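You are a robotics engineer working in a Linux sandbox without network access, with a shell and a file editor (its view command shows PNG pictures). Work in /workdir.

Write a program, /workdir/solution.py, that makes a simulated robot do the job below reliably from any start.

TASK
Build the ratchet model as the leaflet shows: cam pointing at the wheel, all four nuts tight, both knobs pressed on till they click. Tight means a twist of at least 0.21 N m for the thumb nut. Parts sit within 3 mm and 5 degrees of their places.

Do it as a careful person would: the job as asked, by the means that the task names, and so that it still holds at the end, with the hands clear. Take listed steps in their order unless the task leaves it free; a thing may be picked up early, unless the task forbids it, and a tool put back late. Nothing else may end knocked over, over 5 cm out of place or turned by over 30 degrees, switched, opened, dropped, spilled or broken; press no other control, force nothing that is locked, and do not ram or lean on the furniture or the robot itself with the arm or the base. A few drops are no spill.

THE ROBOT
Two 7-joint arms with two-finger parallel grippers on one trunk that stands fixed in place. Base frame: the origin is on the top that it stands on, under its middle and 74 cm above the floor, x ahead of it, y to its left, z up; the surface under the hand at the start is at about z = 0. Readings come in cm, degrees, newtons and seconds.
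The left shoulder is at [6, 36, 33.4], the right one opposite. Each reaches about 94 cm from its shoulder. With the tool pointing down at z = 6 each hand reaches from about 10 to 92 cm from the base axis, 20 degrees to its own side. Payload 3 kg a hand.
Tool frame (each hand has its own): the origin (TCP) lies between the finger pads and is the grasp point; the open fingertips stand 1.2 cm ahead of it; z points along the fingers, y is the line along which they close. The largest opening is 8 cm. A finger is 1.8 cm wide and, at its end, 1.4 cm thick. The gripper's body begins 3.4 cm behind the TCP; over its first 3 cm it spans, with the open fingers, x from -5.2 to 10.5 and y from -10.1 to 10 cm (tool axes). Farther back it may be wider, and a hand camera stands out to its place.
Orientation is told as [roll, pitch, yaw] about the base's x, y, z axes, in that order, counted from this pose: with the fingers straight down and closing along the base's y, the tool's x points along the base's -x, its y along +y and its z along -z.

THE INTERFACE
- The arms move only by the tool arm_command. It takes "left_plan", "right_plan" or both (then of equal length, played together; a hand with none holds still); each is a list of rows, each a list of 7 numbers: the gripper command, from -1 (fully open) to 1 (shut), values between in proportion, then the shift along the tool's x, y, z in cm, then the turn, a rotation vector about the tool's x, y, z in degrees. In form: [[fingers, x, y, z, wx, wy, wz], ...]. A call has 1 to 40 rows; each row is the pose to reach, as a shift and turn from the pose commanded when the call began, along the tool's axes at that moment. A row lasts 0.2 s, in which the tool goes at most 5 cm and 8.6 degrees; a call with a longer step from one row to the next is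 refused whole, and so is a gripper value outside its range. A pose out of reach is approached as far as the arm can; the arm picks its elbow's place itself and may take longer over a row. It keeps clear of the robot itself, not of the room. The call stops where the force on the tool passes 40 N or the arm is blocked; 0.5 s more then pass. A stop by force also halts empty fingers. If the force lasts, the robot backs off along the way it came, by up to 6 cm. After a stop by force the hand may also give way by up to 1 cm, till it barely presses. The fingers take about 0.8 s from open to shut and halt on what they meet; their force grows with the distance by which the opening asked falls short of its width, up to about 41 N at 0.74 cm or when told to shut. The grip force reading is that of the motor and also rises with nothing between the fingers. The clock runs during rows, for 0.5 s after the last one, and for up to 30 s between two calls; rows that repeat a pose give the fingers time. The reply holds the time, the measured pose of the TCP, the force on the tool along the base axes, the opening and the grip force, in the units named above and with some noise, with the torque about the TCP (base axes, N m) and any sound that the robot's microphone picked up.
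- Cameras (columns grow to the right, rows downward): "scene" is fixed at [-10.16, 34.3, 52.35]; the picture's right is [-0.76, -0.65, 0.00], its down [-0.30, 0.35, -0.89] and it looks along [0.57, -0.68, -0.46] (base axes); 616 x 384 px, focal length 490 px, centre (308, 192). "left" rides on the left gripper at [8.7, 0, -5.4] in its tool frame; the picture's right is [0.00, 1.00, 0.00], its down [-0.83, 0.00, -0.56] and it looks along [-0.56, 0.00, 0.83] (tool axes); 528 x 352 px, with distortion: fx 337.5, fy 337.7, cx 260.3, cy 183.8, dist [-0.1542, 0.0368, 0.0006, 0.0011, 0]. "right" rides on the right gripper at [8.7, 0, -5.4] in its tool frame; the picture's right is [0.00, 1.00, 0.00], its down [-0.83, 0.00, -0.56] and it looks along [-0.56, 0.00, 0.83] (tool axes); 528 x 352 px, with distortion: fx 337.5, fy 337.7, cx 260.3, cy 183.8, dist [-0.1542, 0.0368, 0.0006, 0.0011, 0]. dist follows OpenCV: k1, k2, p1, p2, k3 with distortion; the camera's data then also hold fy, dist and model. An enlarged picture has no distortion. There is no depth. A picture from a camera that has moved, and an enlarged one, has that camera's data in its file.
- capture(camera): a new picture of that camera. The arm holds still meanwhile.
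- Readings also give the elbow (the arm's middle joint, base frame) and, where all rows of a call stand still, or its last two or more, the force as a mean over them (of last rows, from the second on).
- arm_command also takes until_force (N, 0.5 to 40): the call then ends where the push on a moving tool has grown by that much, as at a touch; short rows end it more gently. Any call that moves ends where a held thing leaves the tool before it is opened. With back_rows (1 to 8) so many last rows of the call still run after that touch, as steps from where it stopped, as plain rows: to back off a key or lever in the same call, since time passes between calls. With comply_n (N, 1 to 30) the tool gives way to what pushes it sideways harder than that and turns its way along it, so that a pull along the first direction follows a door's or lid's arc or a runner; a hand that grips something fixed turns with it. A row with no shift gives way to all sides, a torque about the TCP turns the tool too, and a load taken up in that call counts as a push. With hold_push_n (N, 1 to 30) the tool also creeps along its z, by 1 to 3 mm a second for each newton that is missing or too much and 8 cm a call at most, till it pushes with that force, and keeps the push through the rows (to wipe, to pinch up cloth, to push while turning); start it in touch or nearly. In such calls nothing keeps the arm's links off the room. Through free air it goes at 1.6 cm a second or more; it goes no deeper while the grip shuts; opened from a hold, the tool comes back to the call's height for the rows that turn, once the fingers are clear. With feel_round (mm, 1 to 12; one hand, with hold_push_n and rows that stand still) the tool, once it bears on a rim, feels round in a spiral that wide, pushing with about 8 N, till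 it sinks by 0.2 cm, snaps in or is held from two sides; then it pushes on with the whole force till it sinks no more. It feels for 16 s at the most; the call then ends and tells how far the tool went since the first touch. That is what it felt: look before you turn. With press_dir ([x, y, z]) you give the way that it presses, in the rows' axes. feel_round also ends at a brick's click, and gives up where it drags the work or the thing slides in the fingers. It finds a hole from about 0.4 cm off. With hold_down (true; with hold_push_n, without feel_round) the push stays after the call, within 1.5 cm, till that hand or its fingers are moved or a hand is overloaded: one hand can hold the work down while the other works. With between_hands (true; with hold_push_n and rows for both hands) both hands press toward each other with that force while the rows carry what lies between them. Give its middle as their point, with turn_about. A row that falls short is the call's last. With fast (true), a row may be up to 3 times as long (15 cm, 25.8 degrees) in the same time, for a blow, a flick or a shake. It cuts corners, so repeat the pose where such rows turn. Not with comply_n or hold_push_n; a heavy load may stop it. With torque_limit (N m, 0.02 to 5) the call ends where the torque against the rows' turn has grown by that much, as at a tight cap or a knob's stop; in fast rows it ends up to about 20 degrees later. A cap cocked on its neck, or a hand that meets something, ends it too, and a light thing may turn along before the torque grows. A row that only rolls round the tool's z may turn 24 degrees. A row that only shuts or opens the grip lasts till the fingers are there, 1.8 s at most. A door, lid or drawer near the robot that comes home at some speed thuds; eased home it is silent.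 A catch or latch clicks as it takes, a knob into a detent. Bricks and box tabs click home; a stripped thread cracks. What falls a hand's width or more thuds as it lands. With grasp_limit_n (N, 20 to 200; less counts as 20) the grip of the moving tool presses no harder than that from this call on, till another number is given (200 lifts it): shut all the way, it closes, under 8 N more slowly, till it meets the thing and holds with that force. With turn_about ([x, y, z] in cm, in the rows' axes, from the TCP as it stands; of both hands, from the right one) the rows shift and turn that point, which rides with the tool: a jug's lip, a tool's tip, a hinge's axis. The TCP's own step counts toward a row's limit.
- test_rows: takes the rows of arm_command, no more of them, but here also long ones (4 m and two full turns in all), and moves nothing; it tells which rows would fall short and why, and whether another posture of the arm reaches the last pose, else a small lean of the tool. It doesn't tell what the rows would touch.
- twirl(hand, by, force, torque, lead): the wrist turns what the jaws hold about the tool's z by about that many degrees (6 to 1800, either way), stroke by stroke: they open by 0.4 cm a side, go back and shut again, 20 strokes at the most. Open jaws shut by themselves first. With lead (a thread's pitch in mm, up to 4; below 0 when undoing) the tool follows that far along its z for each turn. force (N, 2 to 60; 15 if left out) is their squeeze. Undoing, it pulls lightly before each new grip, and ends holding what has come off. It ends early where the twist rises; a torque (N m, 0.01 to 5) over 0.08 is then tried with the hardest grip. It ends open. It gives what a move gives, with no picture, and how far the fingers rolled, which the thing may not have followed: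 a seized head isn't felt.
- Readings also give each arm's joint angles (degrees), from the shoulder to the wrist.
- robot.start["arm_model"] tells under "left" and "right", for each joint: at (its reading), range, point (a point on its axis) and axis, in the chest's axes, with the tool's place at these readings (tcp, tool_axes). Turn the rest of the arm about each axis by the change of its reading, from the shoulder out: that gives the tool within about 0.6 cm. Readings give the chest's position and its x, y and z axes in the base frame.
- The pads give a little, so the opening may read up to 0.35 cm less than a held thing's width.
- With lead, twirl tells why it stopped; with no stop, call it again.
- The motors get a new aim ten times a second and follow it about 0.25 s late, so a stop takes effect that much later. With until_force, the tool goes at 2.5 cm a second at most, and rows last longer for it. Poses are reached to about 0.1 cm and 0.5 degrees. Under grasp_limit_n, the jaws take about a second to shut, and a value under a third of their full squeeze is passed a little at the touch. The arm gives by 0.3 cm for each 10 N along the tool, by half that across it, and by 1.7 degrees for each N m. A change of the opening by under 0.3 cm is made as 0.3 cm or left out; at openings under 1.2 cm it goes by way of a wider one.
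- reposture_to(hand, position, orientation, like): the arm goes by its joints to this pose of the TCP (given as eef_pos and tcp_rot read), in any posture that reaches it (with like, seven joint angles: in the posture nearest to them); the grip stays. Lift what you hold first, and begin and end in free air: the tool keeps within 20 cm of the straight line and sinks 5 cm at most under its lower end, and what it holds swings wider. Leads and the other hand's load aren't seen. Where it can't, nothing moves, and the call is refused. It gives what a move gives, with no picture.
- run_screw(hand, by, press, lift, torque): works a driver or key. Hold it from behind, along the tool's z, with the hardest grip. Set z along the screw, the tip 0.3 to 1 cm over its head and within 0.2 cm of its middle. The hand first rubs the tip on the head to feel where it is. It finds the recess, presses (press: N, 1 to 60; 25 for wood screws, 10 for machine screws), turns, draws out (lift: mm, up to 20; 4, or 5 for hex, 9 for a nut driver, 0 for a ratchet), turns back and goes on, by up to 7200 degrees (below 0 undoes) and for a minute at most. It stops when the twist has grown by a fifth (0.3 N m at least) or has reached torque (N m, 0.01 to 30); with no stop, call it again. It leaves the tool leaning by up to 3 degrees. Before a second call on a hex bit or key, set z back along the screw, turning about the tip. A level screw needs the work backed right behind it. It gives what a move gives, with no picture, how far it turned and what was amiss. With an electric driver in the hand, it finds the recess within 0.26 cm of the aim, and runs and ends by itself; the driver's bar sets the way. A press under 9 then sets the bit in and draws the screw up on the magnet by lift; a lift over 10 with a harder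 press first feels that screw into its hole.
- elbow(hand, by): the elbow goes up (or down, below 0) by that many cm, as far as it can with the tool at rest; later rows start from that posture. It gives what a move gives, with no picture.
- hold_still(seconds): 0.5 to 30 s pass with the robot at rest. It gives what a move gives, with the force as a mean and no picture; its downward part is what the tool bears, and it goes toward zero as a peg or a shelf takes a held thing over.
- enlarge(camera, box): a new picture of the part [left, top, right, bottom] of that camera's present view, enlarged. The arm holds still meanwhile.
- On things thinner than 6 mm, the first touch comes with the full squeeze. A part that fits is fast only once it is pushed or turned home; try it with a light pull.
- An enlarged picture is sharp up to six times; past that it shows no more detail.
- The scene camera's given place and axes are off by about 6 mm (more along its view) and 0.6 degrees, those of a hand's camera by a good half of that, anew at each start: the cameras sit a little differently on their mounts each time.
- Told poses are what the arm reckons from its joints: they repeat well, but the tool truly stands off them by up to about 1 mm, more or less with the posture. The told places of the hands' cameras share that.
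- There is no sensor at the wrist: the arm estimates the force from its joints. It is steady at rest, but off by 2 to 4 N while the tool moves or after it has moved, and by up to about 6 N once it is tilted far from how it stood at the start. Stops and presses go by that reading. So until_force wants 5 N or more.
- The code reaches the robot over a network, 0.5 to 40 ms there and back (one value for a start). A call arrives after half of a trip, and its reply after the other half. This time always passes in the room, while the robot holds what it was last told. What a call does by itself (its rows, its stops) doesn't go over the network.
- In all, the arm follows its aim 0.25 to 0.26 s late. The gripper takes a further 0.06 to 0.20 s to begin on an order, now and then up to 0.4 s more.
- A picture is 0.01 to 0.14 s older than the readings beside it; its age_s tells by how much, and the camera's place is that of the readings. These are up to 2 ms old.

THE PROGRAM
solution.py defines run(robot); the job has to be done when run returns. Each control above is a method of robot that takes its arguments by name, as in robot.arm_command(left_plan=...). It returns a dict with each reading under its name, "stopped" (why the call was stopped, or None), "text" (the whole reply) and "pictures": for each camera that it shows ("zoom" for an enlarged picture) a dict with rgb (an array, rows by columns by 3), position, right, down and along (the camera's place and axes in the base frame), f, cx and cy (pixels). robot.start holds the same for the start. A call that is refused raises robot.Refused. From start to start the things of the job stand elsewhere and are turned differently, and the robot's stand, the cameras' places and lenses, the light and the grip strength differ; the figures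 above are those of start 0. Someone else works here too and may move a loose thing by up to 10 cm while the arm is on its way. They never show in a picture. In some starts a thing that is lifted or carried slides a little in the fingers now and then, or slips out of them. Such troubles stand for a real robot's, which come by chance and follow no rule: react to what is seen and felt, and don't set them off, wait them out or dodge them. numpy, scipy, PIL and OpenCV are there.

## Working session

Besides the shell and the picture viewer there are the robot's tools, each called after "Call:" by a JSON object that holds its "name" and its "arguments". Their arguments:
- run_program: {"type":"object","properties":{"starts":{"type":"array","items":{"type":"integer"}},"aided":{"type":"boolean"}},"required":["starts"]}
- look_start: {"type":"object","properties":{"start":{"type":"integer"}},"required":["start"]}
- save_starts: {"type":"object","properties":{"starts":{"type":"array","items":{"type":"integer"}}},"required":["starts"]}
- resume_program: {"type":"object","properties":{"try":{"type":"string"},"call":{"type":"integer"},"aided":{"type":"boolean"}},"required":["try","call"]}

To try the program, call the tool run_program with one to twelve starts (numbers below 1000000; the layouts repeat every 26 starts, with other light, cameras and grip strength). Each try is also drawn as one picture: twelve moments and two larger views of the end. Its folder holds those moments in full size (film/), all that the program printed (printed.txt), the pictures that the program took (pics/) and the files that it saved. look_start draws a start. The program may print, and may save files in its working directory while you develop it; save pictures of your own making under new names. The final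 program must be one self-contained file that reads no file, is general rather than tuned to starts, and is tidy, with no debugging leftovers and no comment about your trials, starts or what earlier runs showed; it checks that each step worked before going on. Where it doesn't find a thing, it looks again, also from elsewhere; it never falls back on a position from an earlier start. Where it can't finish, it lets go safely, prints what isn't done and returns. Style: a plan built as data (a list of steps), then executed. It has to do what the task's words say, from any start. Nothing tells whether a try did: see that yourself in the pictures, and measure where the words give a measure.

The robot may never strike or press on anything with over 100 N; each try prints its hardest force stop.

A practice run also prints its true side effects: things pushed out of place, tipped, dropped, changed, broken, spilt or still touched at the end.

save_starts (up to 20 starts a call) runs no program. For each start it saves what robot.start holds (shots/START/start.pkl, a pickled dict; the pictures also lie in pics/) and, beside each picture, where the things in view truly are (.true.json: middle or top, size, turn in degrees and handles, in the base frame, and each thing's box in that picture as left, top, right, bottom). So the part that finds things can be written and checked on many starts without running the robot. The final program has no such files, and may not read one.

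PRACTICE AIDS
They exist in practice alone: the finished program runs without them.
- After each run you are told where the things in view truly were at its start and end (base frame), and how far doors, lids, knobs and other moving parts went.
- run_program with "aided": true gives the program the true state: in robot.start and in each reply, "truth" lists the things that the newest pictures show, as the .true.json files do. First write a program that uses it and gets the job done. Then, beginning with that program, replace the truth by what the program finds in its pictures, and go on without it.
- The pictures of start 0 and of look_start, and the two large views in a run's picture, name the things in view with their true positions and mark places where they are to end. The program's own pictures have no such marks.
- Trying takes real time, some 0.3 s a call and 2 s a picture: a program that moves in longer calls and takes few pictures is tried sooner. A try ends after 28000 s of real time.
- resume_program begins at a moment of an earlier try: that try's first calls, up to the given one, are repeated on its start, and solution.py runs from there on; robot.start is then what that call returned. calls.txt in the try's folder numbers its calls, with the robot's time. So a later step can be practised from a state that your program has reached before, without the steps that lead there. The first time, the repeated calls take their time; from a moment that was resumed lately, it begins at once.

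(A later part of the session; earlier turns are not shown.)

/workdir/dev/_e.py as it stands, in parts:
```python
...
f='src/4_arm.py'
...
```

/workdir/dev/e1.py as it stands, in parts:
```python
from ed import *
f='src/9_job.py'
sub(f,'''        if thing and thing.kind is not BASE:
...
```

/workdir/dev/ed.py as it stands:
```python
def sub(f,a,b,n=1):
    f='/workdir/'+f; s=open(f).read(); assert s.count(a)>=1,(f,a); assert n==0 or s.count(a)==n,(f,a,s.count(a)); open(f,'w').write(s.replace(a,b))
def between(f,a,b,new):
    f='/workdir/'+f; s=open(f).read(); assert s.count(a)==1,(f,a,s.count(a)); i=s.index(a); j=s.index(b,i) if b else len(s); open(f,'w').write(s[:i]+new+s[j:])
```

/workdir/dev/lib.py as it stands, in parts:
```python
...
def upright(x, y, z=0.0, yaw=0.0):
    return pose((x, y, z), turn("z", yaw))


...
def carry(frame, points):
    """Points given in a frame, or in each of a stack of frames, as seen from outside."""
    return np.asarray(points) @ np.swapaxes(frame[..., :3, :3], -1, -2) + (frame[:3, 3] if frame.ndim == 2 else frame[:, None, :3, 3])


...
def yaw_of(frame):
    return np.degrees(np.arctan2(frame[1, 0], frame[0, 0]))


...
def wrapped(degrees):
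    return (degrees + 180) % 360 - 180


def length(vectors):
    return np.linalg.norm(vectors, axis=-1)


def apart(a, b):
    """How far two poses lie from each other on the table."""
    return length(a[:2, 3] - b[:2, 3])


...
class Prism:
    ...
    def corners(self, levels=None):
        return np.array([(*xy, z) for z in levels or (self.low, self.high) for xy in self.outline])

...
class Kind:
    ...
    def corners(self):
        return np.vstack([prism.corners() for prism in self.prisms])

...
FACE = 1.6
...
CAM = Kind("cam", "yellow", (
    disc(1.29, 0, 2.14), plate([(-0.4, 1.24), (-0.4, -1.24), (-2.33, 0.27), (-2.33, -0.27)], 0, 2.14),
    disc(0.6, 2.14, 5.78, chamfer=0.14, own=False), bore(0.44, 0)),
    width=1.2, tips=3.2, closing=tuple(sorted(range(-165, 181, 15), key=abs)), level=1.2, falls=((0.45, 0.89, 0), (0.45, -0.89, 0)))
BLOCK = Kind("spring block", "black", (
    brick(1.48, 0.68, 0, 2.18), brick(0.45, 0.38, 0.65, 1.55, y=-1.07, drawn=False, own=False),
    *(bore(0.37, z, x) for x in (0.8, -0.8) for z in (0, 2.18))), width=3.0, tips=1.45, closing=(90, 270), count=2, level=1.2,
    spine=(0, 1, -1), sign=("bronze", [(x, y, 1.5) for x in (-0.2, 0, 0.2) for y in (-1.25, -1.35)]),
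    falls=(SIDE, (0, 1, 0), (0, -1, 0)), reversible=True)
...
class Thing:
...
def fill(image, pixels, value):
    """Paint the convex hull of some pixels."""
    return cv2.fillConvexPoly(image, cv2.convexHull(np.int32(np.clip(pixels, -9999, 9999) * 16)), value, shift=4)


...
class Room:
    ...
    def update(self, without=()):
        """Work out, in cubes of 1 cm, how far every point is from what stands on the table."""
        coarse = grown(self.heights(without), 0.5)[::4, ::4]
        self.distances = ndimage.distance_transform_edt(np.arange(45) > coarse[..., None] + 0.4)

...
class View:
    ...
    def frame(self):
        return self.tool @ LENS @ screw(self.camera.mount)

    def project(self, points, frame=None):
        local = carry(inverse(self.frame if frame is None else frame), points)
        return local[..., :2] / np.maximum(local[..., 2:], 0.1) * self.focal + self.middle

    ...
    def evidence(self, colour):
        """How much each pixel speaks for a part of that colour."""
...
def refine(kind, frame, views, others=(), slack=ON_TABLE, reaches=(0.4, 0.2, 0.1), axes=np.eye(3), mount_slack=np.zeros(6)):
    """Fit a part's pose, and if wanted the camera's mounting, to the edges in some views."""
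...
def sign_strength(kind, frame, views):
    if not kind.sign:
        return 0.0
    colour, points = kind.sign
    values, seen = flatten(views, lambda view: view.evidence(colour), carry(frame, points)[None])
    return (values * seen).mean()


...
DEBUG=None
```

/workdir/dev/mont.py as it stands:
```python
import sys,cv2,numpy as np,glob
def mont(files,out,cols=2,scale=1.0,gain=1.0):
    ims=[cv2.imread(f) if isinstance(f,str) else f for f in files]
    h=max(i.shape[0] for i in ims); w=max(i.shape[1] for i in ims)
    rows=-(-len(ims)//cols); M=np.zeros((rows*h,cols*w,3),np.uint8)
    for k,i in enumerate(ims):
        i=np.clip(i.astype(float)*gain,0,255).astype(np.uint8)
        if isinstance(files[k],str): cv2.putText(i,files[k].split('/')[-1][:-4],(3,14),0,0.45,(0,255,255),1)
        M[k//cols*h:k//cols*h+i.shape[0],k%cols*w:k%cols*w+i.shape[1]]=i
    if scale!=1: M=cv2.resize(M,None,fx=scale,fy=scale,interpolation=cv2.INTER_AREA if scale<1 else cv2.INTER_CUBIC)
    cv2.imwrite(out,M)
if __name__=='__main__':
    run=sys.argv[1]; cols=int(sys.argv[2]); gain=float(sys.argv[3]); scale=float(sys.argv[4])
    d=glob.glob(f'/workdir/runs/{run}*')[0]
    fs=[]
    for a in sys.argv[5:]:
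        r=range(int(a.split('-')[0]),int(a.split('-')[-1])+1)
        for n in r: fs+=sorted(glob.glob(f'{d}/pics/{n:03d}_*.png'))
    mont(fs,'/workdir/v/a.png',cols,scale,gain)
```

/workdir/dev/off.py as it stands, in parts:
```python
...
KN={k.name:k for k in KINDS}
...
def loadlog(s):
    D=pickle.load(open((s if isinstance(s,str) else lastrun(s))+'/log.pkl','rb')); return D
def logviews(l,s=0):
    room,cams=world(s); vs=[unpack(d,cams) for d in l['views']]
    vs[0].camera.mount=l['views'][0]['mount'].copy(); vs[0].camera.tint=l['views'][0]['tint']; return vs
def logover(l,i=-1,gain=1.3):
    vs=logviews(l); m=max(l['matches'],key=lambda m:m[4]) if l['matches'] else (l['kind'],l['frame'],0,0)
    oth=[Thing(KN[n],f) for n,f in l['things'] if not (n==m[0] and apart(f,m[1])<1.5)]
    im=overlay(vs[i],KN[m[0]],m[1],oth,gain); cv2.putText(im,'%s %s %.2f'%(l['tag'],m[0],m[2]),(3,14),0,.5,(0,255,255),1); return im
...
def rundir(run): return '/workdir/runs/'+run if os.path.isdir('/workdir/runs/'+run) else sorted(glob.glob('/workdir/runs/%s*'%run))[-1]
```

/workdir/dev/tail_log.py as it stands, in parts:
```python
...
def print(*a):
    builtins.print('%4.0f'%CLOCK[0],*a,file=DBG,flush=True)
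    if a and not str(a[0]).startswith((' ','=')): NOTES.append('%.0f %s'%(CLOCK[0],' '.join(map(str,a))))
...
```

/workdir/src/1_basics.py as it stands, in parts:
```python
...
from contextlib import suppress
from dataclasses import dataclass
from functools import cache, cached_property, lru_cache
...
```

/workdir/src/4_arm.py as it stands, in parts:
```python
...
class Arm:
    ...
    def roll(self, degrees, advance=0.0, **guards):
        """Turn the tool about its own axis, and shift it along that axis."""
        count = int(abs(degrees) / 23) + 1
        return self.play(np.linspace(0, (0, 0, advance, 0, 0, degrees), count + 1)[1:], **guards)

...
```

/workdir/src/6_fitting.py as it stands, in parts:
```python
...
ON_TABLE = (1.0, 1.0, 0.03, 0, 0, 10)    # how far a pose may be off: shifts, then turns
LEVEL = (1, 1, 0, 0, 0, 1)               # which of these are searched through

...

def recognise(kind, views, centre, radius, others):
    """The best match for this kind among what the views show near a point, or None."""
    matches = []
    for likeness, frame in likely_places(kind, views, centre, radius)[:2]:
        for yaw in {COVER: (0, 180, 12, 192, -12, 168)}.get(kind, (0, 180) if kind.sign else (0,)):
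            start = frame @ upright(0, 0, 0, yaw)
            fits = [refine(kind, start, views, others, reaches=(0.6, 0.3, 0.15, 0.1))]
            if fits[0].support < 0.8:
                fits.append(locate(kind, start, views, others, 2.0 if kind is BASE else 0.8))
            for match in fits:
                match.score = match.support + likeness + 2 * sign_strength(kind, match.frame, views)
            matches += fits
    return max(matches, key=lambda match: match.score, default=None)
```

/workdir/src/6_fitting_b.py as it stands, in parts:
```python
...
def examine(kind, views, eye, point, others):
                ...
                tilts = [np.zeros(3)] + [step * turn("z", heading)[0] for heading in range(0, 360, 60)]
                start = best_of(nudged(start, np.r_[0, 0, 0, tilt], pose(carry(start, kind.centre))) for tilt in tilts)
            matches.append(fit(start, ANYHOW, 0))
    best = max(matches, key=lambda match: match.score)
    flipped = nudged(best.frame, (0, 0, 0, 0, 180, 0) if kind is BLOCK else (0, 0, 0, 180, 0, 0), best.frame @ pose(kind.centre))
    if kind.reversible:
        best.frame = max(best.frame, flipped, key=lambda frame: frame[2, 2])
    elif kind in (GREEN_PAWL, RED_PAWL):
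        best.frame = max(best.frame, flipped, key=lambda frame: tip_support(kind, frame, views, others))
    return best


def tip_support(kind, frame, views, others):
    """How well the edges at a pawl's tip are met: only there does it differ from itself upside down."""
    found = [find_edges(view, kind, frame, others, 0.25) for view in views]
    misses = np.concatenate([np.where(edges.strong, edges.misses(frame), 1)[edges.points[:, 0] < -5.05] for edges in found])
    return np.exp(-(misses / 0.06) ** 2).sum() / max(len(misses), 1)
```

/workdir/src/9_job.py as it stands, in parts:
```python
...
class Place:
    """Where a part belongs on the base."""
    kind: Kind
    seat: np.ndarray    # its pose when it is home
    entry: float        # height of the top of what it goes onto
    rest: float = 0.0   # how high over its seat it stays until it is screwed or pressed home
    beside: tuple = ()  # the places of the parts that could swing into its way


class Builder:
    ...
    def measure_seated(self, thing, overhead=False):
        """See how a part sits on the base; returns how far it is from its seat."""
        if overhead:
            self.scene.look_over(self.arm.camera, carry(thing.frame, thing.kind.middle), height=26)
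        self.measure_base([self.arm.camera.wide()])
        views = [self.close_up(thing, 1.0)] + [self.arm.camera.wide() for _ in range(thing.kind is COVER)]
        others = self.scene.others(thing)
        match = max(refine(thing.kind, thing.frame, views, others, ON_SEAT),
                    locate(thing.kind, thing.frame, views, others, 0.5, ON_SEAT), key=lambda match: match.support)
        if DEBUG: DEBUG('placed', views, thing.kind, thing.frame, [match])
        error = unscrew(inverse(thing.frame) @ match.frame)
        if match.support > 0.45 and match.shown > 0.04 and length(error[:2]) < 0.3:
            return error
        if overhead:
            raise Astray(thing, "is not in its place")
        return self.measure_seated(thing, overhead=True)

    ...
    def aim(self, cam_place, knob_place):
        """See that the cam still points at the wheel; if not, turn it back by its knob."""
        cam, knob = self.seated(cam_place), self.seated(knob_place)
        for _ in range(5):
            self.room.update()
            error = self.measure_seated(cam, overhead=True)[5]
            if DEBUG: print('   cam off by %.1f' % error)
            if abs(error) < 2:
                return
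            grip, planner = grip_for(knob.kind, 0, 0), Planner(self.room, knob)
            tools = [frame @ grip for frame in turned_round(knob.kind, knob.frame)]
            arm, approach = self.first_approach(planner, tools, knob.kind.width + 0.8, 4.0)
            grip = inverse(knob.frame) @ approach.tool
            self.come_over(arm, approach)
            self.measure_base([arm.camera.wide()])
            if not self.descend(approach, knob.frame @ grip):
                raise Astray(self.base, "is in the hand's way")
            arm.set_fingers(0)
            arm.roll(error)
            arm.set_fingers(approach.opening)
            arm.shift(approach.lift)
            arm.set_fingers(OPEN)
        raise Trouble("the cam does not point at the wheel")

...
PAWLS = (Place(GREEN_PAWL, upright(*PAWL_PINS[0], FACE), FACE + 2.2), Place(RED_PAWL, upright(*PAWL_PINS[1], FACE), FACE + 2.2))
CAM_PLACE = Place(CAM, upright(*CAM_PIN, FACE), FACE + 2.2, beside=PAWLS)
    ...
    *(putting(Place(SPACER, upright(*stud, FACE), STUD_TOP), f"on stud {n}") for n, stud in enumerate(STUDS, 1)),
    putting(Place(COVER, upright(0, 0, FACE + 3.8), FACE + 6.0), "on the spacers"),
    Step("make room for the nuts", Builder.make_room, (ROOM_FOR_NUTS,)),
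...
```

View /workdir/v/m.png

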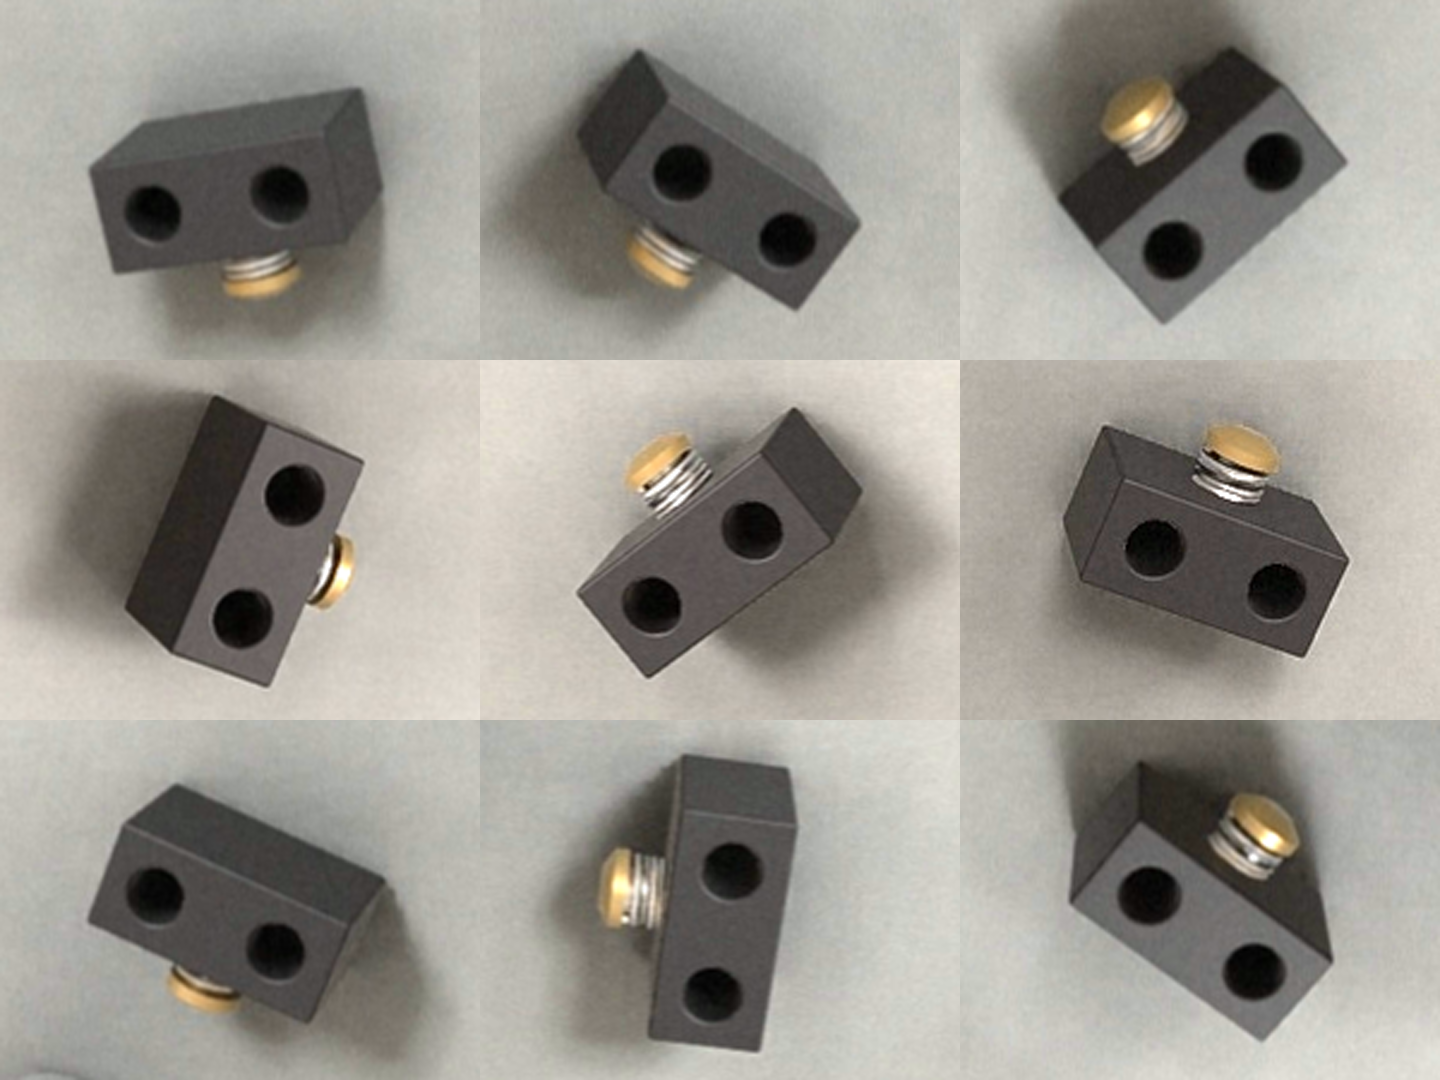

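```bash
cd /workdir/dev; export OMP_NUM_THREADS=1 OPENBLAS_NUM_THREADS=1; cat > _a.py <<'EOF'
from off import *
res={}
for d in sorted(glob.glob('/workdir/runs/06[589]_start*')):
    for k,l in enumerate(loadlog(d)['log']):
        if l['kind']=='spring block' and l['tag'] in('hover','placed','inspect') and l['matches'] and l['matches'][0][2]>0.5:
            vs=logviews(l); f=l['matches'][0][1]
            a,b=(sign_strength(BLOCK,g,vs) for g in (f,f@upright(0,0,0,180)))
            res.setdefault(l['tag'],[]).append((a,b,d[14:17]+d[23:]+'#%d'%k))
for t,r in res.items():
    print(t,len(r),'own pct',np.percentile([x[0] for x in r],[0,10,25,50,100]))
    print('  ',' '.join('%s %.2f/%.2f'%(n,a,b) for a,b,n in r if b>0.02 or t=='inspect'))
EOF
python3 _a.py
```

```text
hover 106 own pct [0.   0.17 0.81 1.   1.  ]
   06829#107 0.00/1.00 06840#165 0.00/1.00 06840#171 0.00/0.99 06952#112 0.00/1.00 06956#120 0.00/1.00 06972#178 0.00/0.50 06972#190 0.00/0.99
placed 70 own pct [0.   0.   0.   0.03 1.  ]
   06840#178 0.00/1.00 06952#119 0.00/1.00 06956#127 0.00/1.00 06972#185 0.00/0.64 06972#197 0.00/1.00
inspect 33 own pct [0. 0. 0. 0. 1.]
   06540#164 0.91/0.00 06540#165 0.08/0.00 06540#166 0.00/0.98 06540#167 0.22/0.35 06540#168 0.73/0.00 06540#171 0.00/0.00 06540#173 0.00/0.99 06540#175 0.00/1.00 06540#177 0.00/0.45 06540#178 1.00/1.00 06540#181 0.00/0.93 06540#184 0.00/0.00 06540#187 0.46/0.71 06540#196 1.00/1.00 06546#234 0.00/0.47 06829#106 0.00/1.00 06840#162 0.00/0.00 06840#163 0.00/0.00 06840#164 0.00/0.88 06840#166 0.00/0.96 06941#104 0.99/0.00 06952#105 0.67/0.00 06952#109 0.44/0.00 06952#111 0.00/0.75 06956#117 0.00/0.97 06966#142 0.88/0.00 06966#143 0.00/0.00 06966#144 0.07/0.00 06966#145 0.93/0.00 06966#147 1.00/0.00 06966#149 0.98/0.00 06972#175 0.00/0.91 06972#189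 0.00/0.89
```

```bash
cd /workdir/runs; for r in 069_start51 069_start62; do echo $r; grep -E "^ *[0-9]+ +[0-9]+ (placed|hold|hover) (cam|yellow)|== step (6|14|15|24|25|26|27|28)|pressed|SOUND" $r/dbg.txt | cut -c1-170 | head -26; done
```

```text
069_start51
 247 == step 6 put the cam between the pawls, pointing at the wheel
 257    72 hover cam [ 22.43  -8.26  -0.01 121.32] d [-0.1   0.06 -0.01  4.73] 0.79/1.00 T [22.3, -7.8, 2.9] -78.0 t0
 277    74 hold cam [ 32.72 -43.3   10.55 -90.04] d [ 0.02  0.1   0.09 -0.36] 0.62/0.68 T [32.5, -43.9, 13.4] 76.0 t0
 281    76 hold cam [ 32.67 -43.34   4.52 -89.84] d [0.02 0.05 0.04 0.25] 0.75/0.68 T [32.5, -44.0, 7.4] 76.0 t0
 289    79 placed cam [ 32.65 -43.36   1.61 -93.98] d [-0.04 -0.01  0.04 -4.19] 0.84/0.87 T [32.5, -44.0, 4.5] 76.0 t0
 314    85 hover cam [ 32.64 -43.47   1.63 -86.75] d [-0.01 -0.11  0.01  7.23] 0.74/1.00 T [32.5, -44.0, 4.5] 76.0 t0
 327    87 hold cam [ 32.73 -43.41  10.56 -80.64] d [ 0.   -0.02 -0.02  8.76] 0.74/0.48 T [32.4, -43.9, 13.4] 65.0 t0
 331    89 hold cam [ 32.7  -43.42   4.61 -89.53] d [ 0.03 -0.03  0.07  0.29] 0.74/0.47 T [32.3, -43.8, 7.5] 56.0 t0
 339    92 placed cam [ 32.68 -43.44   1.65 -89.73] d [ 0.   -0.01  0.03  0.13] 0.75/1.00 T [32.3, -43.9, 4.5] 55.0 t0
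 839 == step 14 put the cover on the spacers
 874 == step 15 make room for the nuts
1752 == step 24 put the yellow knob on its shaft
1760    211 hover yellow knob [ 45.42 -56.76   0.01  -2.91] d [-0.1  -0.01  0.01 -8.3 ] 0.99/1.00 
1773    213 hold yellow knob [ 37.06 -45.74  10.49 -49.51] d [ 0.01  0.06  0.02 -0.  ] 0.71/0.55 
1775    215 hold yellow knob [ 37.07 -45.77   8.16 -50.01] d [ 0.  0.  0. -0.] 0.74/0.56 
1782    218 placed yellow knob [ 37.13 -45.87   6.28 -53.48] d [ 0.03 -0.01 -0.02 -3.65] 0.87/1.00 
1783 == step 25 press the yellow knob on
1793    SOUND : snap
1793    SOUND : snap
1793    pressed True [ 0.6  0.4 -0.4] [0.06 0.01 0.03]
1797 == step 26 put the purple knob on its shaft
1836 == step 27 press the purple knob on
1848    SOUND : snap
1848    SOUND : snap
1848    pressed True [ 0.8 -0.1  1.3] [ 0.05 -0.04 -0.09]
1851 == step 28 see that the cam points at the wheel
069_start62
 272 == step 6 put the cam between the pawls, pointing at the wheel
 290    81 hover cam [ 13.83  18.21   0.02 112.95] d [-0.11  0.02  0.02 -8.46] 0.78/0.93 T [13.8, 18.7, 2.9] -94.0 t0
 309    83 hold cam [ 23.05 -13.22  10.44  76.81] d [-0.   -0.02  0.04 -0.48] 0.61/0.59 T [23.4, -12.8, 13.4] -127.0 t0
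 312    85 hold cam [ 23.   -13.22   4.54  77.36] d [-0.02 -0.04  0.07  0.08] 0.66/0.59 T [23.3, -12.8, 7.4] -127.0 t0
 320    88 placed cam [ 23.13 -13.18   1.63  86.98] d [ 0.02 -0.02  0.04  9.74] 0.78/0.89 T [23.4, -12.7, 4.5] -127.0 t0
 343    94 hover cam [ 23.15 -13.16   1.64  86.35] d [ 0.02  0.02  0.01 -0.63] 0.79/0.97 T [23.4, -12.7, 4.5] -127.0 t0
 355    96 hold cam [ 23.23 -13.19  10.58  76.51] d [ 0.01 -0.02  0.01 -0.44] 0.60/0.62 T [23.6, -12.8, 13.4] -131.0 t0
 358    98 hold cam [ 23.13 -13.18   4.54  75.4 ] d [ 0.01 -0.03  0.02 -1.55] 0.75/0.62 T [23.5, -12.7, 7.4] -131.0 t0
 367    101 placed cam [ 23.14 -13.14   1.76  77.66] d [0.01 0.01 0.13 0.55] 0.81/0.95 T [23.5, -12.7, 4.5] -130.0 t0
 751 == step 14 put the cover on the spacers
 788 == step 15 make room for the nuts
1576 == step 24 put the yellow knob on its shaft
1584    216 hover yellow knob [ 45.48 -22.41   0.     0.88] d [-0.03  0.06 -0.    0.08] 0.91/1.00 
1600    218 hold yellow knob [  19.77   -3.11   10.47 -124.32] d [-0.01  0.05 -0.   -0.02] 0.85/0.63 
1602    220 hold yellow knob [  19.77   -3.13    8.1  -123.74] d [-0.   -0.01 -0.01  0.08] 0.88/0.64 
1610    223 placed yellow knob [  19.82   -3.05    6.24 -120.44] d [ 0.05  0.08 -0.03  3.53] 0.91/1.00 
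1611 == step 25 press the yellow knob on
1621    SOUND : snap
1621    SOUND : snap
1621    pressed True [-1.   0.   1.1] [ 0.05  0.12 -0.01]
1624 == step 26 put the purple knob on its shaft
1658 == step 27 press the purple knob on
1672    SOUND : snap
1672    SOUND : snap
1672    pressed True [ 0.  -1.6  2.5] [ 0.05  0.08 -0.05]
1675 == step 28 see that the cam points at the wheel
```

```bash
cd /workdir/dev; export OMP_NUM_THREADS=1 OPENBLAS_NUM_THREADS=1; cat > _a.py <<'EOF'
from off import *
ims=[]
for run,ks in (('069_start51',(72,74,79)),('069_start62',(81,88,101)),('069_start57',None)):
    L=loadlog(rundir(run))['log']
    if ks is None: ks=[k for k,l in enumerate(L) if l['kind']=='cam' and l['tag'] in('hover','placed')]; ks=[ks[0],ks[1],ks[-1]]
    ims.append(np.hstack([logover(L[k],0) for k in ks]))
cv2.imwrite('/workdir/v/m.png',np.vstack(ims))
EOF
python3 _a.py
```

```text
(no output)
```

View /workdir/v/m.png

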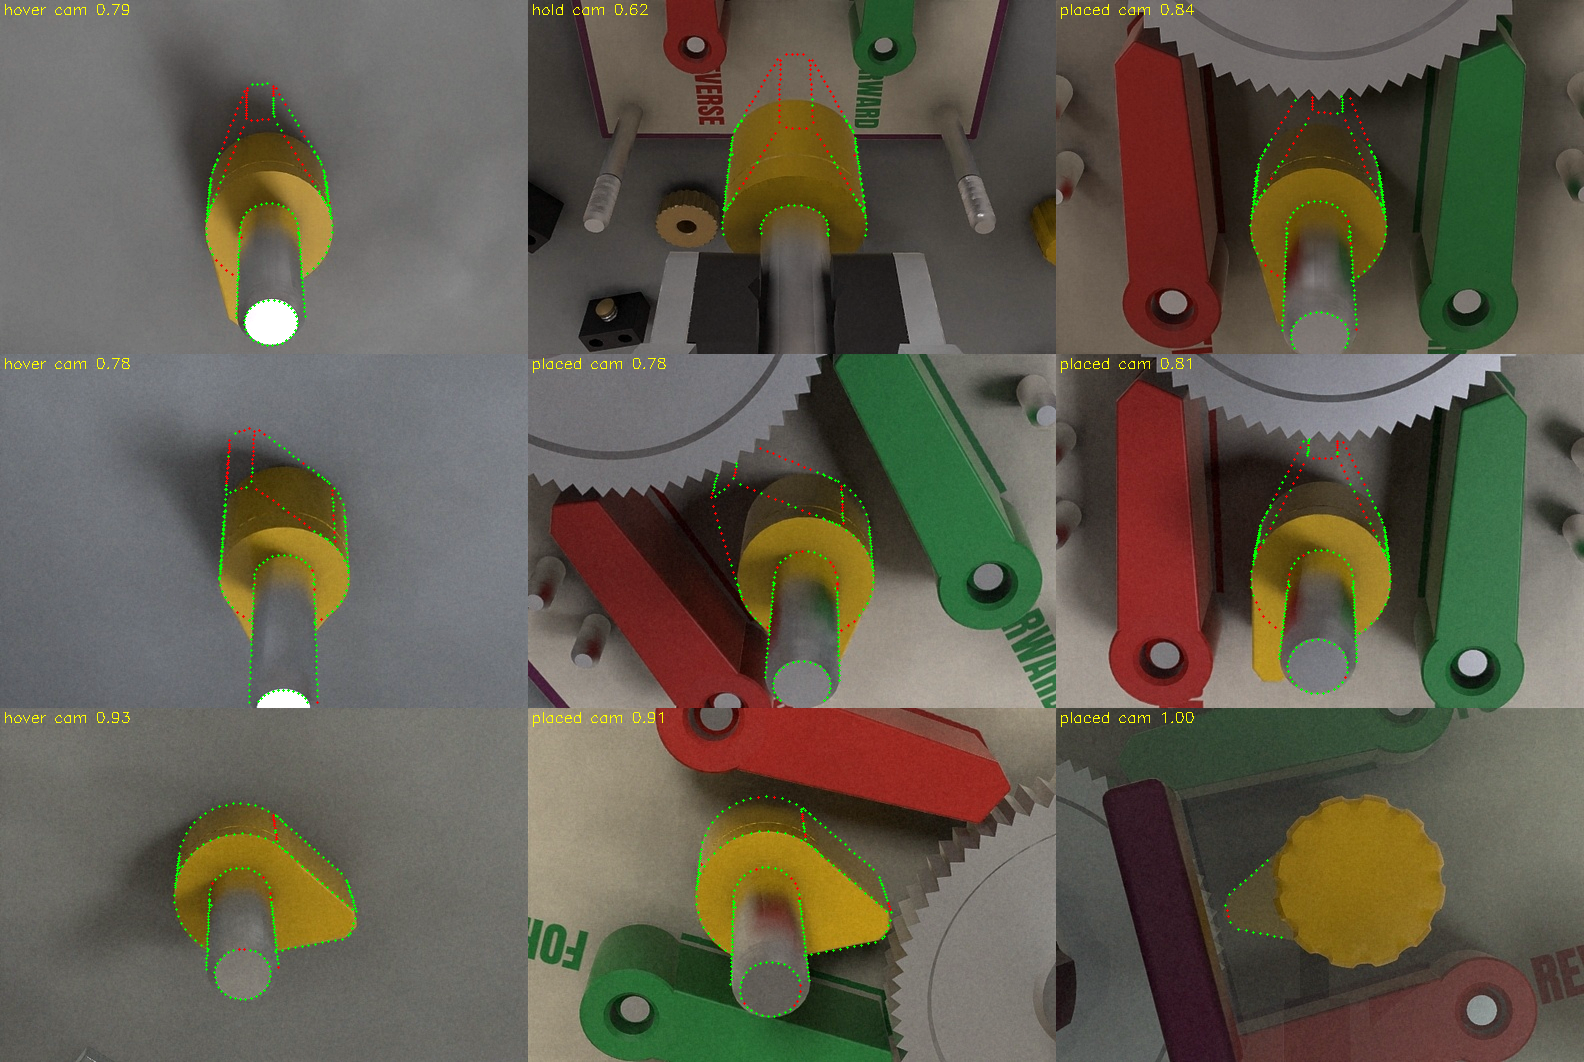

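```bash
cd /workdir/dev; export OMP_NUM_THREADS=1 OPENBLAS_NUM_THREADS=1; cat > _a.py <<'EOF'
from off import *
def silhouette(kind,frame,view):
    mask=np.zeros(view.size[::-1],np.float32)
    for prism in kind.prisms:
        if prism.high>prism.low: fill(mask,view.project(carry(frame,prism.corners())),float(prism.own))
    return mask
def job(d):
    out=[]
    for k,l in enumerate(loadlog(d)['log']):
        if l['kind']=='cam' and l['tag'] in('hover','placed') and l['matches']:
            T=[t for t in l['truth'] if 'cam' in t['name']]
            if not T or T[0].get('tilt',0)>5: continue
            vs=logviews(l); f=l['matches'][0][1]; v=vs[0]
            if length(f[:2,3]-T[0]['centre'][:2])>1.2: continue
            oth=[Thing(KN[n],g) for n,g in l['things'] if n!='cam']
            final=any(n=='yellow knob' and apart(g,f)<1 for n,g in l['things'])
            yaws=np.arange(0,360,10); fs=[f@upright(0,0,0,y) for y in yaws]
            ms=[refine(CAM,g,vs,oth,(0.05,0.05,0.05,0,0,10),(0.2,0.1)) for g in fs]
            err=np.array([abs(wrapped(yaw_of(m.frame)-T[0]['yaw'])) for m in ms]); su=np.array([m.support*(m.shown>0.04) for m in ms])
            ev=(2*v.evidence('yellow')-1)*v.unblocked
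            col=np.array([(ev*silhouette(CAM,g,v)).sum() for g in fs])*(length(f[:3,3]-v.frame[:3,3])/v.focal)**2
            e2=np.array([abs(wrapped(yaw_of(g)-T[0]['yaw'])) for g in fs])
            out.append((d[14:17]+d[23:]+'#%d'%k,'final' if final else l['tag'],su[err<8].max(initial=0),su[err>20].max(),col[e2<8].max()-col[e2>25].max(),err[su.argmax()],e2[col.argmax()]))
    return out
from multiprocessing import Pool
R=sum(Pool(2).map(job,sorted(glob.glob('/workdir/runs/06[589]_start*'))),[])
for t in ('hover','placed','final'):
    r=[x for x in R if x[1]==t]; A=np.array([x[2:] for x in r])
    print(t,len(r),'edge margin',np.percentile(A[:,0]-A[:,1],[0,5,25,50]),'colour margin',np.percentile(A[:,2],[0,5,25,50]),'errs',A[:,3].max().round(),A[:,4].max().round())
    print('   ',[(x[0],*np.round(x[2:],2).tolist()) for x in r if x[2]-x[3]<0.03 or (x[4]<0.1 and t!='final')][:8])
EOF
time python3 _a.py
```

```text
hover 49 edge margin [0.04 0.06 0.08 0.1 ] colour margin [-1.45 -0.76  0.09  0.43] errs 2.0 180.0
    [('06532#71', 0.95, 0.87, -0.68, 0.34, 159.71), ('06533#72', 0.96, 0.89, 0.09, 0.29, 10.29), ('06540#136', 0.83, 0.79, 0.1, 0.73, 19.51), ('06544#112', 0.9, 0.81, -0.11, 0.0, 160.03), ('06545#88', 0.93, 0.83, -1.17, 0.46, 40.5), ('06550#101', 0.91, 0.75, -0.41, 1.13, 148.88), ('06828#76', 0.92, 0.75, -1.45, 0.67, 100.56), ('06835#69', 0.93, 0.83, -0.81, 0.42, 179.69)]
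placed 38 edge margin [0.02 0.05 0.07 0.09] colour margin [-1.25 -0.98 -0.47  0.24] errs 1.0 180.0
    [('06532#78', 0.89, 0.79, -0.4, 0.94, 170.69), ('06537#93', 0.9, 0.83, -0.75, 0.24, 169.76), ('06539#94', 0.91, 0.72, -0.03, 0.99, 149.03), ('06544#119', 0.9, 0.79, -0.3, 0.15, 159.77), ('06546#212', 0.85, 0.79, -0.35, 0.45, 129.56), ('06550#108', 0.86, 0.77, -0.48, 0.31, 150.29), ('06828#83', 0.89, 0.84, -0.8, 0.14, 100.11), ('06830#99', 0.92, 0.74, -0.57, 0.44, 150.32)]
final 59 edge margin [0.06 0.31 0.92 1.  ] colour margin [-1.44 -1.33 -0.92 -0.53] errs 1.0 179.0
    []
real	0m58.144s
user	1m40.849s
sys	0m1.097s
```

```bash
cd /workdir/dev; cat > _e.py <<'EOF'
from ed import *
sub('src/6_fitting.py','''def recognise(kind, views''','''def turned_right(match, views, others):
    """The match, or one turned about the part's axis that fits better: a plunger or a cam's nose is easily missed."""
    kind, frame = match.kind, match.frame
    if kind is CAM:
        rivals = [refine(kind, frame @ upright(0, 0, 0, yaw), views, others, ON_AXIS, (0.2, 0.1)) for yaw in range(10, 360, 10)]
        return max(match, *rivals, key=lambda rival: rival.support * (rival.shown > 0.04) + 0.01 * (rival is match))
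    twin = frame @ upright(0, 0, 0, 180)
    return replace(match, frame=twin) if sign_strength(kind, twin, views) > sign_strength(kind, frame, views) + 0.2 else match


def recognise(kind, views''')
sub('src/6_fitting.py','''LEVEL = (1, 1''','''ON_AXIS = (0.05, 0.05, 0.05, 0, 0, 10)
LEVEL = (1, 1''')
sub('src/1_basics.py','import dataclass','import dataclass, replace')
sub('src/6_fitting_b.py','''key=lambda frame: tip_support(kind, frame, views, others))
    return best
''','''key=lambda frame: tip_support(kind, frame, views, others))
    return turned_right(best, views, others)
''')
f='src/9_job.py'
sub(f,'''ON_SEAT), key=lambda match: match.support)
''','''ON_SEAT), key=lambda match: match.support)
        match = turned_right(match, views, others)
''')
sub(f,'''        if DEBUG: DEBUG('hover\'''','''        match = turned_right(match, views, others)
        if DEBUG: DEBUG('hover\'''')
sub(f,'arm.roll(error)','arm.roll(np.clip(error, -50, 50))')
sub(f,'''        for _ in range(5):
            self.room.update()''','''        for _ in range(7):
            self.room.update()''')
sub(f,'FACE + 3.8), FACE + 6.0), "on','FACE + 3.8), FACE + 6.0, beside=(*PAWLS, CAM_PLACE)), "on')
sub(f,'# the places of the parts that could swing into its way','# the places of the parts that can swing and must lie right before it goes on')
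EOF
python3 _e.py; cd ../runs; c(){ grep -B$3 -A$4 -m1 "$2" 069_start$1/dbg.txt | cut -c1-200; echo ----; }; c 66 "not come tight" 44 22 | grep -v STOP | cut -c1-130 | awk 'NR<8||NR>36'; c 42 "caught on" 6 3; c 47 "does not go" 14 3; c 41 "fell short" 4 2; c 59 "not in its place" 4 5
```

```text
1363    width 2.75 25.0
1369    211 hold thumb nut [ 26.56 -20.84  10.48 148.78] d [ 0.03  0.08 -0.04 -0.  ] 0.93/0.61 T [26.5, -20.9, 11.3] 31.0 t1
1369    212 base base [ 32.53 -12.11   0.02 -91.02] d [-0.09 -0.03 -0.01  0.02] 0.99/0.58 T [32.6, -12.1, 3.7] -91.0 t0
1372    213 hold thumb nut [ 26.3  -20.99   8.02 148.9 ] d [ 0.    0.01 -0.01  0.02] 0.91/0.61 T [26.3, -21.1, 8.9] 31.0 t0
1372    214 base base [ 32.54 -12.11   0.01 -91.03] d [ 0.01 -0.   -0.02 -0.01] 1.00/0.58 T [32.6, -12.1, 3.7] -91.0 t0
1375    down -0.07 [-3.3 -0.9  1.8]
1378    215 base base [ 32.55 -12.13  -0.02 -91.09] d [ 0.01 -0.02 -0.03 -0.06] 1.00/0.62 T [32.6, -12.1, 3.7] -91.0 t0
1700    twists 0.006 [-0.02 -0.07  0.06  0.02 -0.09  0.08  0.13  0.04 -0.08 -0.06  0.02  0.02 -0.02  0.14  0.17 -0.16 -0.05  0.07 
1702    stroke 187/296 togo -1533 z 7.43 [-2.9 -4.8  2.3] 0.09
1725    twists 0.020 [-0.04  0.06 -0.07 -0.06 -0.13  0.08  0.09  0.12  0.04  0.01 -0.08  0.    0.04  0.05  0.03  0.01  0.03  0.06 
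1727    stroke 185/296 togo -1718 z 7.40 [-0.5 -0.7  2.8] 0.19
1749    twists 0.027 [-0.04  0.03  0.05  0.01  0.15  0.08  0.08  0.04  0.11 -0.03 -0.08 -0.09 -0.06  0.07  0.09 -0.05  0.07 -0.01 
1751    stroke 187/296 togo -1905 z 7.42 [-4.  -2.5  3.2] 0.12
1756 tighten nut 2: the nut does not come tight
1765    218 findbase base [ 32.55 -12.39   0.03 -92.08] d [-0.01 -0.26  0.02 -1.01] 0.89/0.35 T [32.5, -12.3, 3.7] -92.0 t0
1782    219 base base [ 32.48 -12.4    0.02 -92.13] d [-0.06 -0.   -0.01 -0.05] 0.99/0.53 T [32.5, -12.3, 3.7] -92.0 t0
1800    twists -0.092 [-0.03  0.   -0.03 -0.1  -0.17 -0.18 -0.09 -0.05 -0.06 -0.1  -0.06 -0.11 -0.14 -0.1  -0.06 -0.02 -0.06 -0.15
1806    stroke 120/281 togo -120 z 7.41 [-3.  -0.7  3.6] -0.03
1812    stroke 15/281 togo -140 z 7.44 [-7.4 -0.2  2.5] 0.0
1832    twists 0.015 [ 0.17  0.19  0.09  0.06 -0.11 -0.13 -0.1  -0.11  0.09  0.12 -0.07  0.05 -0.02  0.03  0.13  0.02  0.01  0.03 
1836    220 base base [ 32.49 -12.41  -0.04 -92.38] d [ 0.01 -0.01 -0.06 -0.24] 1.00/0.59 T [32.5, -12.3, 3.7] -92.0 t0
1836    221 placed thumb nut [ 26.12 -21.12   5.88 149.49] d [-0.    0.03  0.03  1.99] 0.97/1.00 T [26.1, -21.1, 6.6] 4.0 t0
1836    nut home [ 0.02 -0.03  0.03]
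1838 == step 20 put the thumb nut on stud 3
1838   take thumb nut right lean 0 lift [ 0.   0.  10.5] cost 23/26 
1847    222 hover thumb nut [ 38.01 -34.39  -0.   -17.95] d [ -0.09   0.07  -0.   -14.56] 0.81/1.00 T [38.0, -34.4, 0.8] -84.0 t0
1852    223 grasp thumb nut [ 37.95 -34.38  -0.02  -2.26] d [-0.06  0.01 -0.02  1.12] 0.95/0.88 T [38.0, -34.4, 0.8] -84.0 t0
1855    width 2.73 25.4
1864    224 hold thumb nut [  26.89   -3.12   10.5  -151.75] d [ 0.02  0.01 -0.03  0.04] 0.99/0.60 T [26.8, -3.1, 11.4] 127.0 t0
1864    225 base base [ 32.42 -12.31   0.02 -92.37] d [-0.07  0.1   0.05  0.  ] 0.99/0.60 T [32.5, -12.3, 3.7] -92.0 t0
1867    226 hold thumb nut [  26.81   -3.12    8.   -151.87] d [ 0.   -0.   -0.   -0.02] 0.99/0.60 T [26.7, -3.1, 8.8] 127.0 t0
1867    227 base base [ 32.42 -12.31   0.02 -92.4 ] d [-0.   -0.    0.   -0.03] 0.98/0.61 T [32.5, -12.3, 3.7] -92.0 t0
1869    down 0.51 [-0.9 -1.8 -1.3]
1870    down -0.08 [-0.8 -1.9  0.8]
1875    228 base base [ 32.43 -12.29   0.02 -92.3 ] d [0.   0.02 0.   0.1 ] 1.00/0.68 T [32.5, -12.3, 3.7] -92.0 t0
1875    229 placed thumb nut [  26.81   -3.06    6.64 -148.07] d [ 0.02 -0.01 -0.01  3.71] 0.96/1.00 T [26.8, -3.1, 7.4] 125.0 t0
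----
1219   take thumb nut right lean 0 lift [ 7.41  6.71 10.5 ] cost 87/13 
1227    206 hover thumb nut [ 26.36 -41.75  -0.    -2.83] d [0. 0. 0. 0.] 0.00/0.00 T [26.1, -15.1, 6.6] -137.0 t0
1233    207 grasp thumb nut [ 26.25 -41.66  -0.01  -4.53] d [-0.11  0.09 -0.01 -1.7 ] 0.99/0.78 T [26.1, -15.1, 6.6] -137.0 t0
1237    width 2.69 29.7
1239    STOP stopped in row 7 (right hand): the arm was blocked (forearm on something outside); the commanded pose is now t
1239    STOP stopped in row 7 (right hand): the arm was blocked (forearm on something outside); the commanded pose is now t
1239 put the thumb nut on stud 4: the thumb nut caught on something
1253    STOP stopped in row 5 (right hand): the arm was blocked (forearm on something outside); the commanded pose is now t
1253    STOP stopped in row 5 (right hand): the arm was blocked (forearm on something outside); the commanded pose is now t
1260    208 findbase base [ 32.52  -6.33   0.   -93.08] d [ 0.05  0.06 -0.03  0.01] 0.90/0.32 T [32.5, -6.4, 3.7] -93.0 t0
----
  95    47 grasp bush [ 26.7  -25.03   0.01   3.08] d [-0.03  0.03  0.01  1.46] 0.93/1.00 T [26.8, -25.1, 0.5] -84.0 t0
  99    width 2.51 32.1
 114    48 hold bush [ 31.14 -38.57  10.62 -58.94] d [0.08 0.53 0.14 0.04] 0.67/0.75 T [31.1, -39.1, 10.7] -145.0 t0
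 114    49 base base [ 31.07 -42.91   0.01 -88.76] d [-0.04  0.01  0.01 -0.05] 1.00/0.72 T [31.0, -42.9, 3.7] -89.0 t0
 117    50 hold bush [ 31.05 -38.58   5.2  -58.81] d [ 0.06  0.51  0.12 -0.03] 0.73/0.75 T [31.0, -39.1, 5.3] -145.0 t0
 117    51 base base [ 31.07 -42.88   0.01 -88.75] d [ 0.    0.03 -0.    0.01] 0.93/0.83 T [31.0, -42.9, 3.7] -89.0 t0
 120    down 3.16 [1.5 1.1 0.8]
 121    down 3.09 [ 0.3  0.5 -0.8]
 126    STOP stopped in row 3 (right hand): it sank and bears again, or is held from two sides; the commanded pose is now t
 126    STOP stopped in row 3 (right hand): it sank and bears again, or is held from two sides; the commanded pose is now t
 127    down 2.59 [ 1.5  0.8 -0.9]
 133    STOP stopped in row 3 (right hand): it sank and bears again, or is held from two sides; the commanded pose is now t
 133    STOP stopped in row 3 (right hand): it sank and bears again, or is held from two sides; the commanded pose is now t
 134    down 2.47 [ 1.6 -0.2 -0.1]
 134 put the bush on the main post: the bush does not go onto its post
 136    REF [ -66.    9.   65. -152.  160.  205.  -14.] -> [ -19.    1.   18. -149.   66.  205.  -42.] [ 53.9 -52.3  25.7] guard 4.6>15.6 w 2.51
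 140    REF [ -22.    1.   21. -150.   66.  205.  -41.] -> [  28.   -7.  -29. -146.  -27.  205.  -70.] [ 62.9 -29.6  40.1] guard 14.8>14.8 w 2.51
 170    52 findbase base [ 31.11 -42.82   0.06 -88.68] d [0.04 0.06 0.05 0.07] 1.00/0.37 T [31.0, -42.9, 3.7] -89.0 t0
----
 155   take green pawl right lean 5 lift [ 0.   0.  10.5] cost 90/25 ROUGH
 181    46 hover green pawl [ 20.4  -36.8   -0.01 109.44] d [-0.17  0.08 -0.01  0.23] 0.85/1.00 T [21.1, -38.9, 1.1] 108.0 t0
 189    width 1.19 26.4
 190    SHORT [  29.   19.  -24. -167.  153.  172.  130.] -> [  29.    5.  -26. -170.  151.  183.  129.] [ 22.02 -41.14   6.07] rows [  1.    0.8   0.1 -10.5   0.    0.    0. ] guard 1.2 right hand ou
 190 put the green pawl on its pin: the right hand fell short
 191    SHORT [  29.    5.  -26. -170.  151.  183.  129.] -> [  29.    5.  -26. -170.  151.  183.  129.] [ 22.03 -41.14   6.06] rows [ 1.   0.5  0.  -6.   0.   0.   0. ] guard 1.2 right hand out of re
 210    47 findbase base [24.95 -9.93  0.05  5.05] d [ 0.06 -0.04  0.07  0.08] 1.00/0.30 T [24.9, -9.9, 3.7] 5.0 t0
----
 274    84 base base [ 30.34 -10.05   0.02 -91.28] d [-0. -0. -0. -0.] 1.00/0.81 T [30.5, -10.0, 3.7] -91.0 t0
 274    85 placed green pawl [ 33.73 -14.77   1.74 -91.15] d [0.5  0.15 0.11 0.13] 0.48/0.98 T [33.2, -12.9, 4.3] -85.0 t12
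 282    86 base base [ 30.35  -9.95   0.06 -91.18] d [0.02 0.1  0.04 0.1 ] 1.00/0.98 T [30.5, -10.0, 3.7] -91.0 t0
 282    87 placed green pawl [ 33.31 -15.17   2.51 -90.69] d [ 0.05 -0.37  0.85  0.49] 0.70/0.69 T [33.2, -12.9, 4.3] -85.0 t12
 282 put the cam between the pawls, pointing at the wheel: the green pawl is not in its place
 298    88 inspect green pawl [ 33.21 -14.75   2.7  -83.49] d [  0.23  -1.95   0.7  -83.49] 0.93/1.00 T [33.2, -12.9, 4.3] -85.0 t12
 298   take green pawl right lean -1 lift [ 0.   0.  10.5] cost 16/8 
 318    89 hover green pawl [ 33.23 -14.84   2.69 -83.81] d [ 0.02 -0.09 -0.01 -0.32] 0.90/1.00 T [33.2, -12.9, 4.3] -85.0 t12
 324    90 grasp green pawl [ 33.23 -14.82   2.67 -83.54] d [-0.    0.02 -0.02  0.27] 0.93/0.65 T [33.2, -12.9, 4.3] -85.0 t12
 327    width 1.89 36.0
----
```

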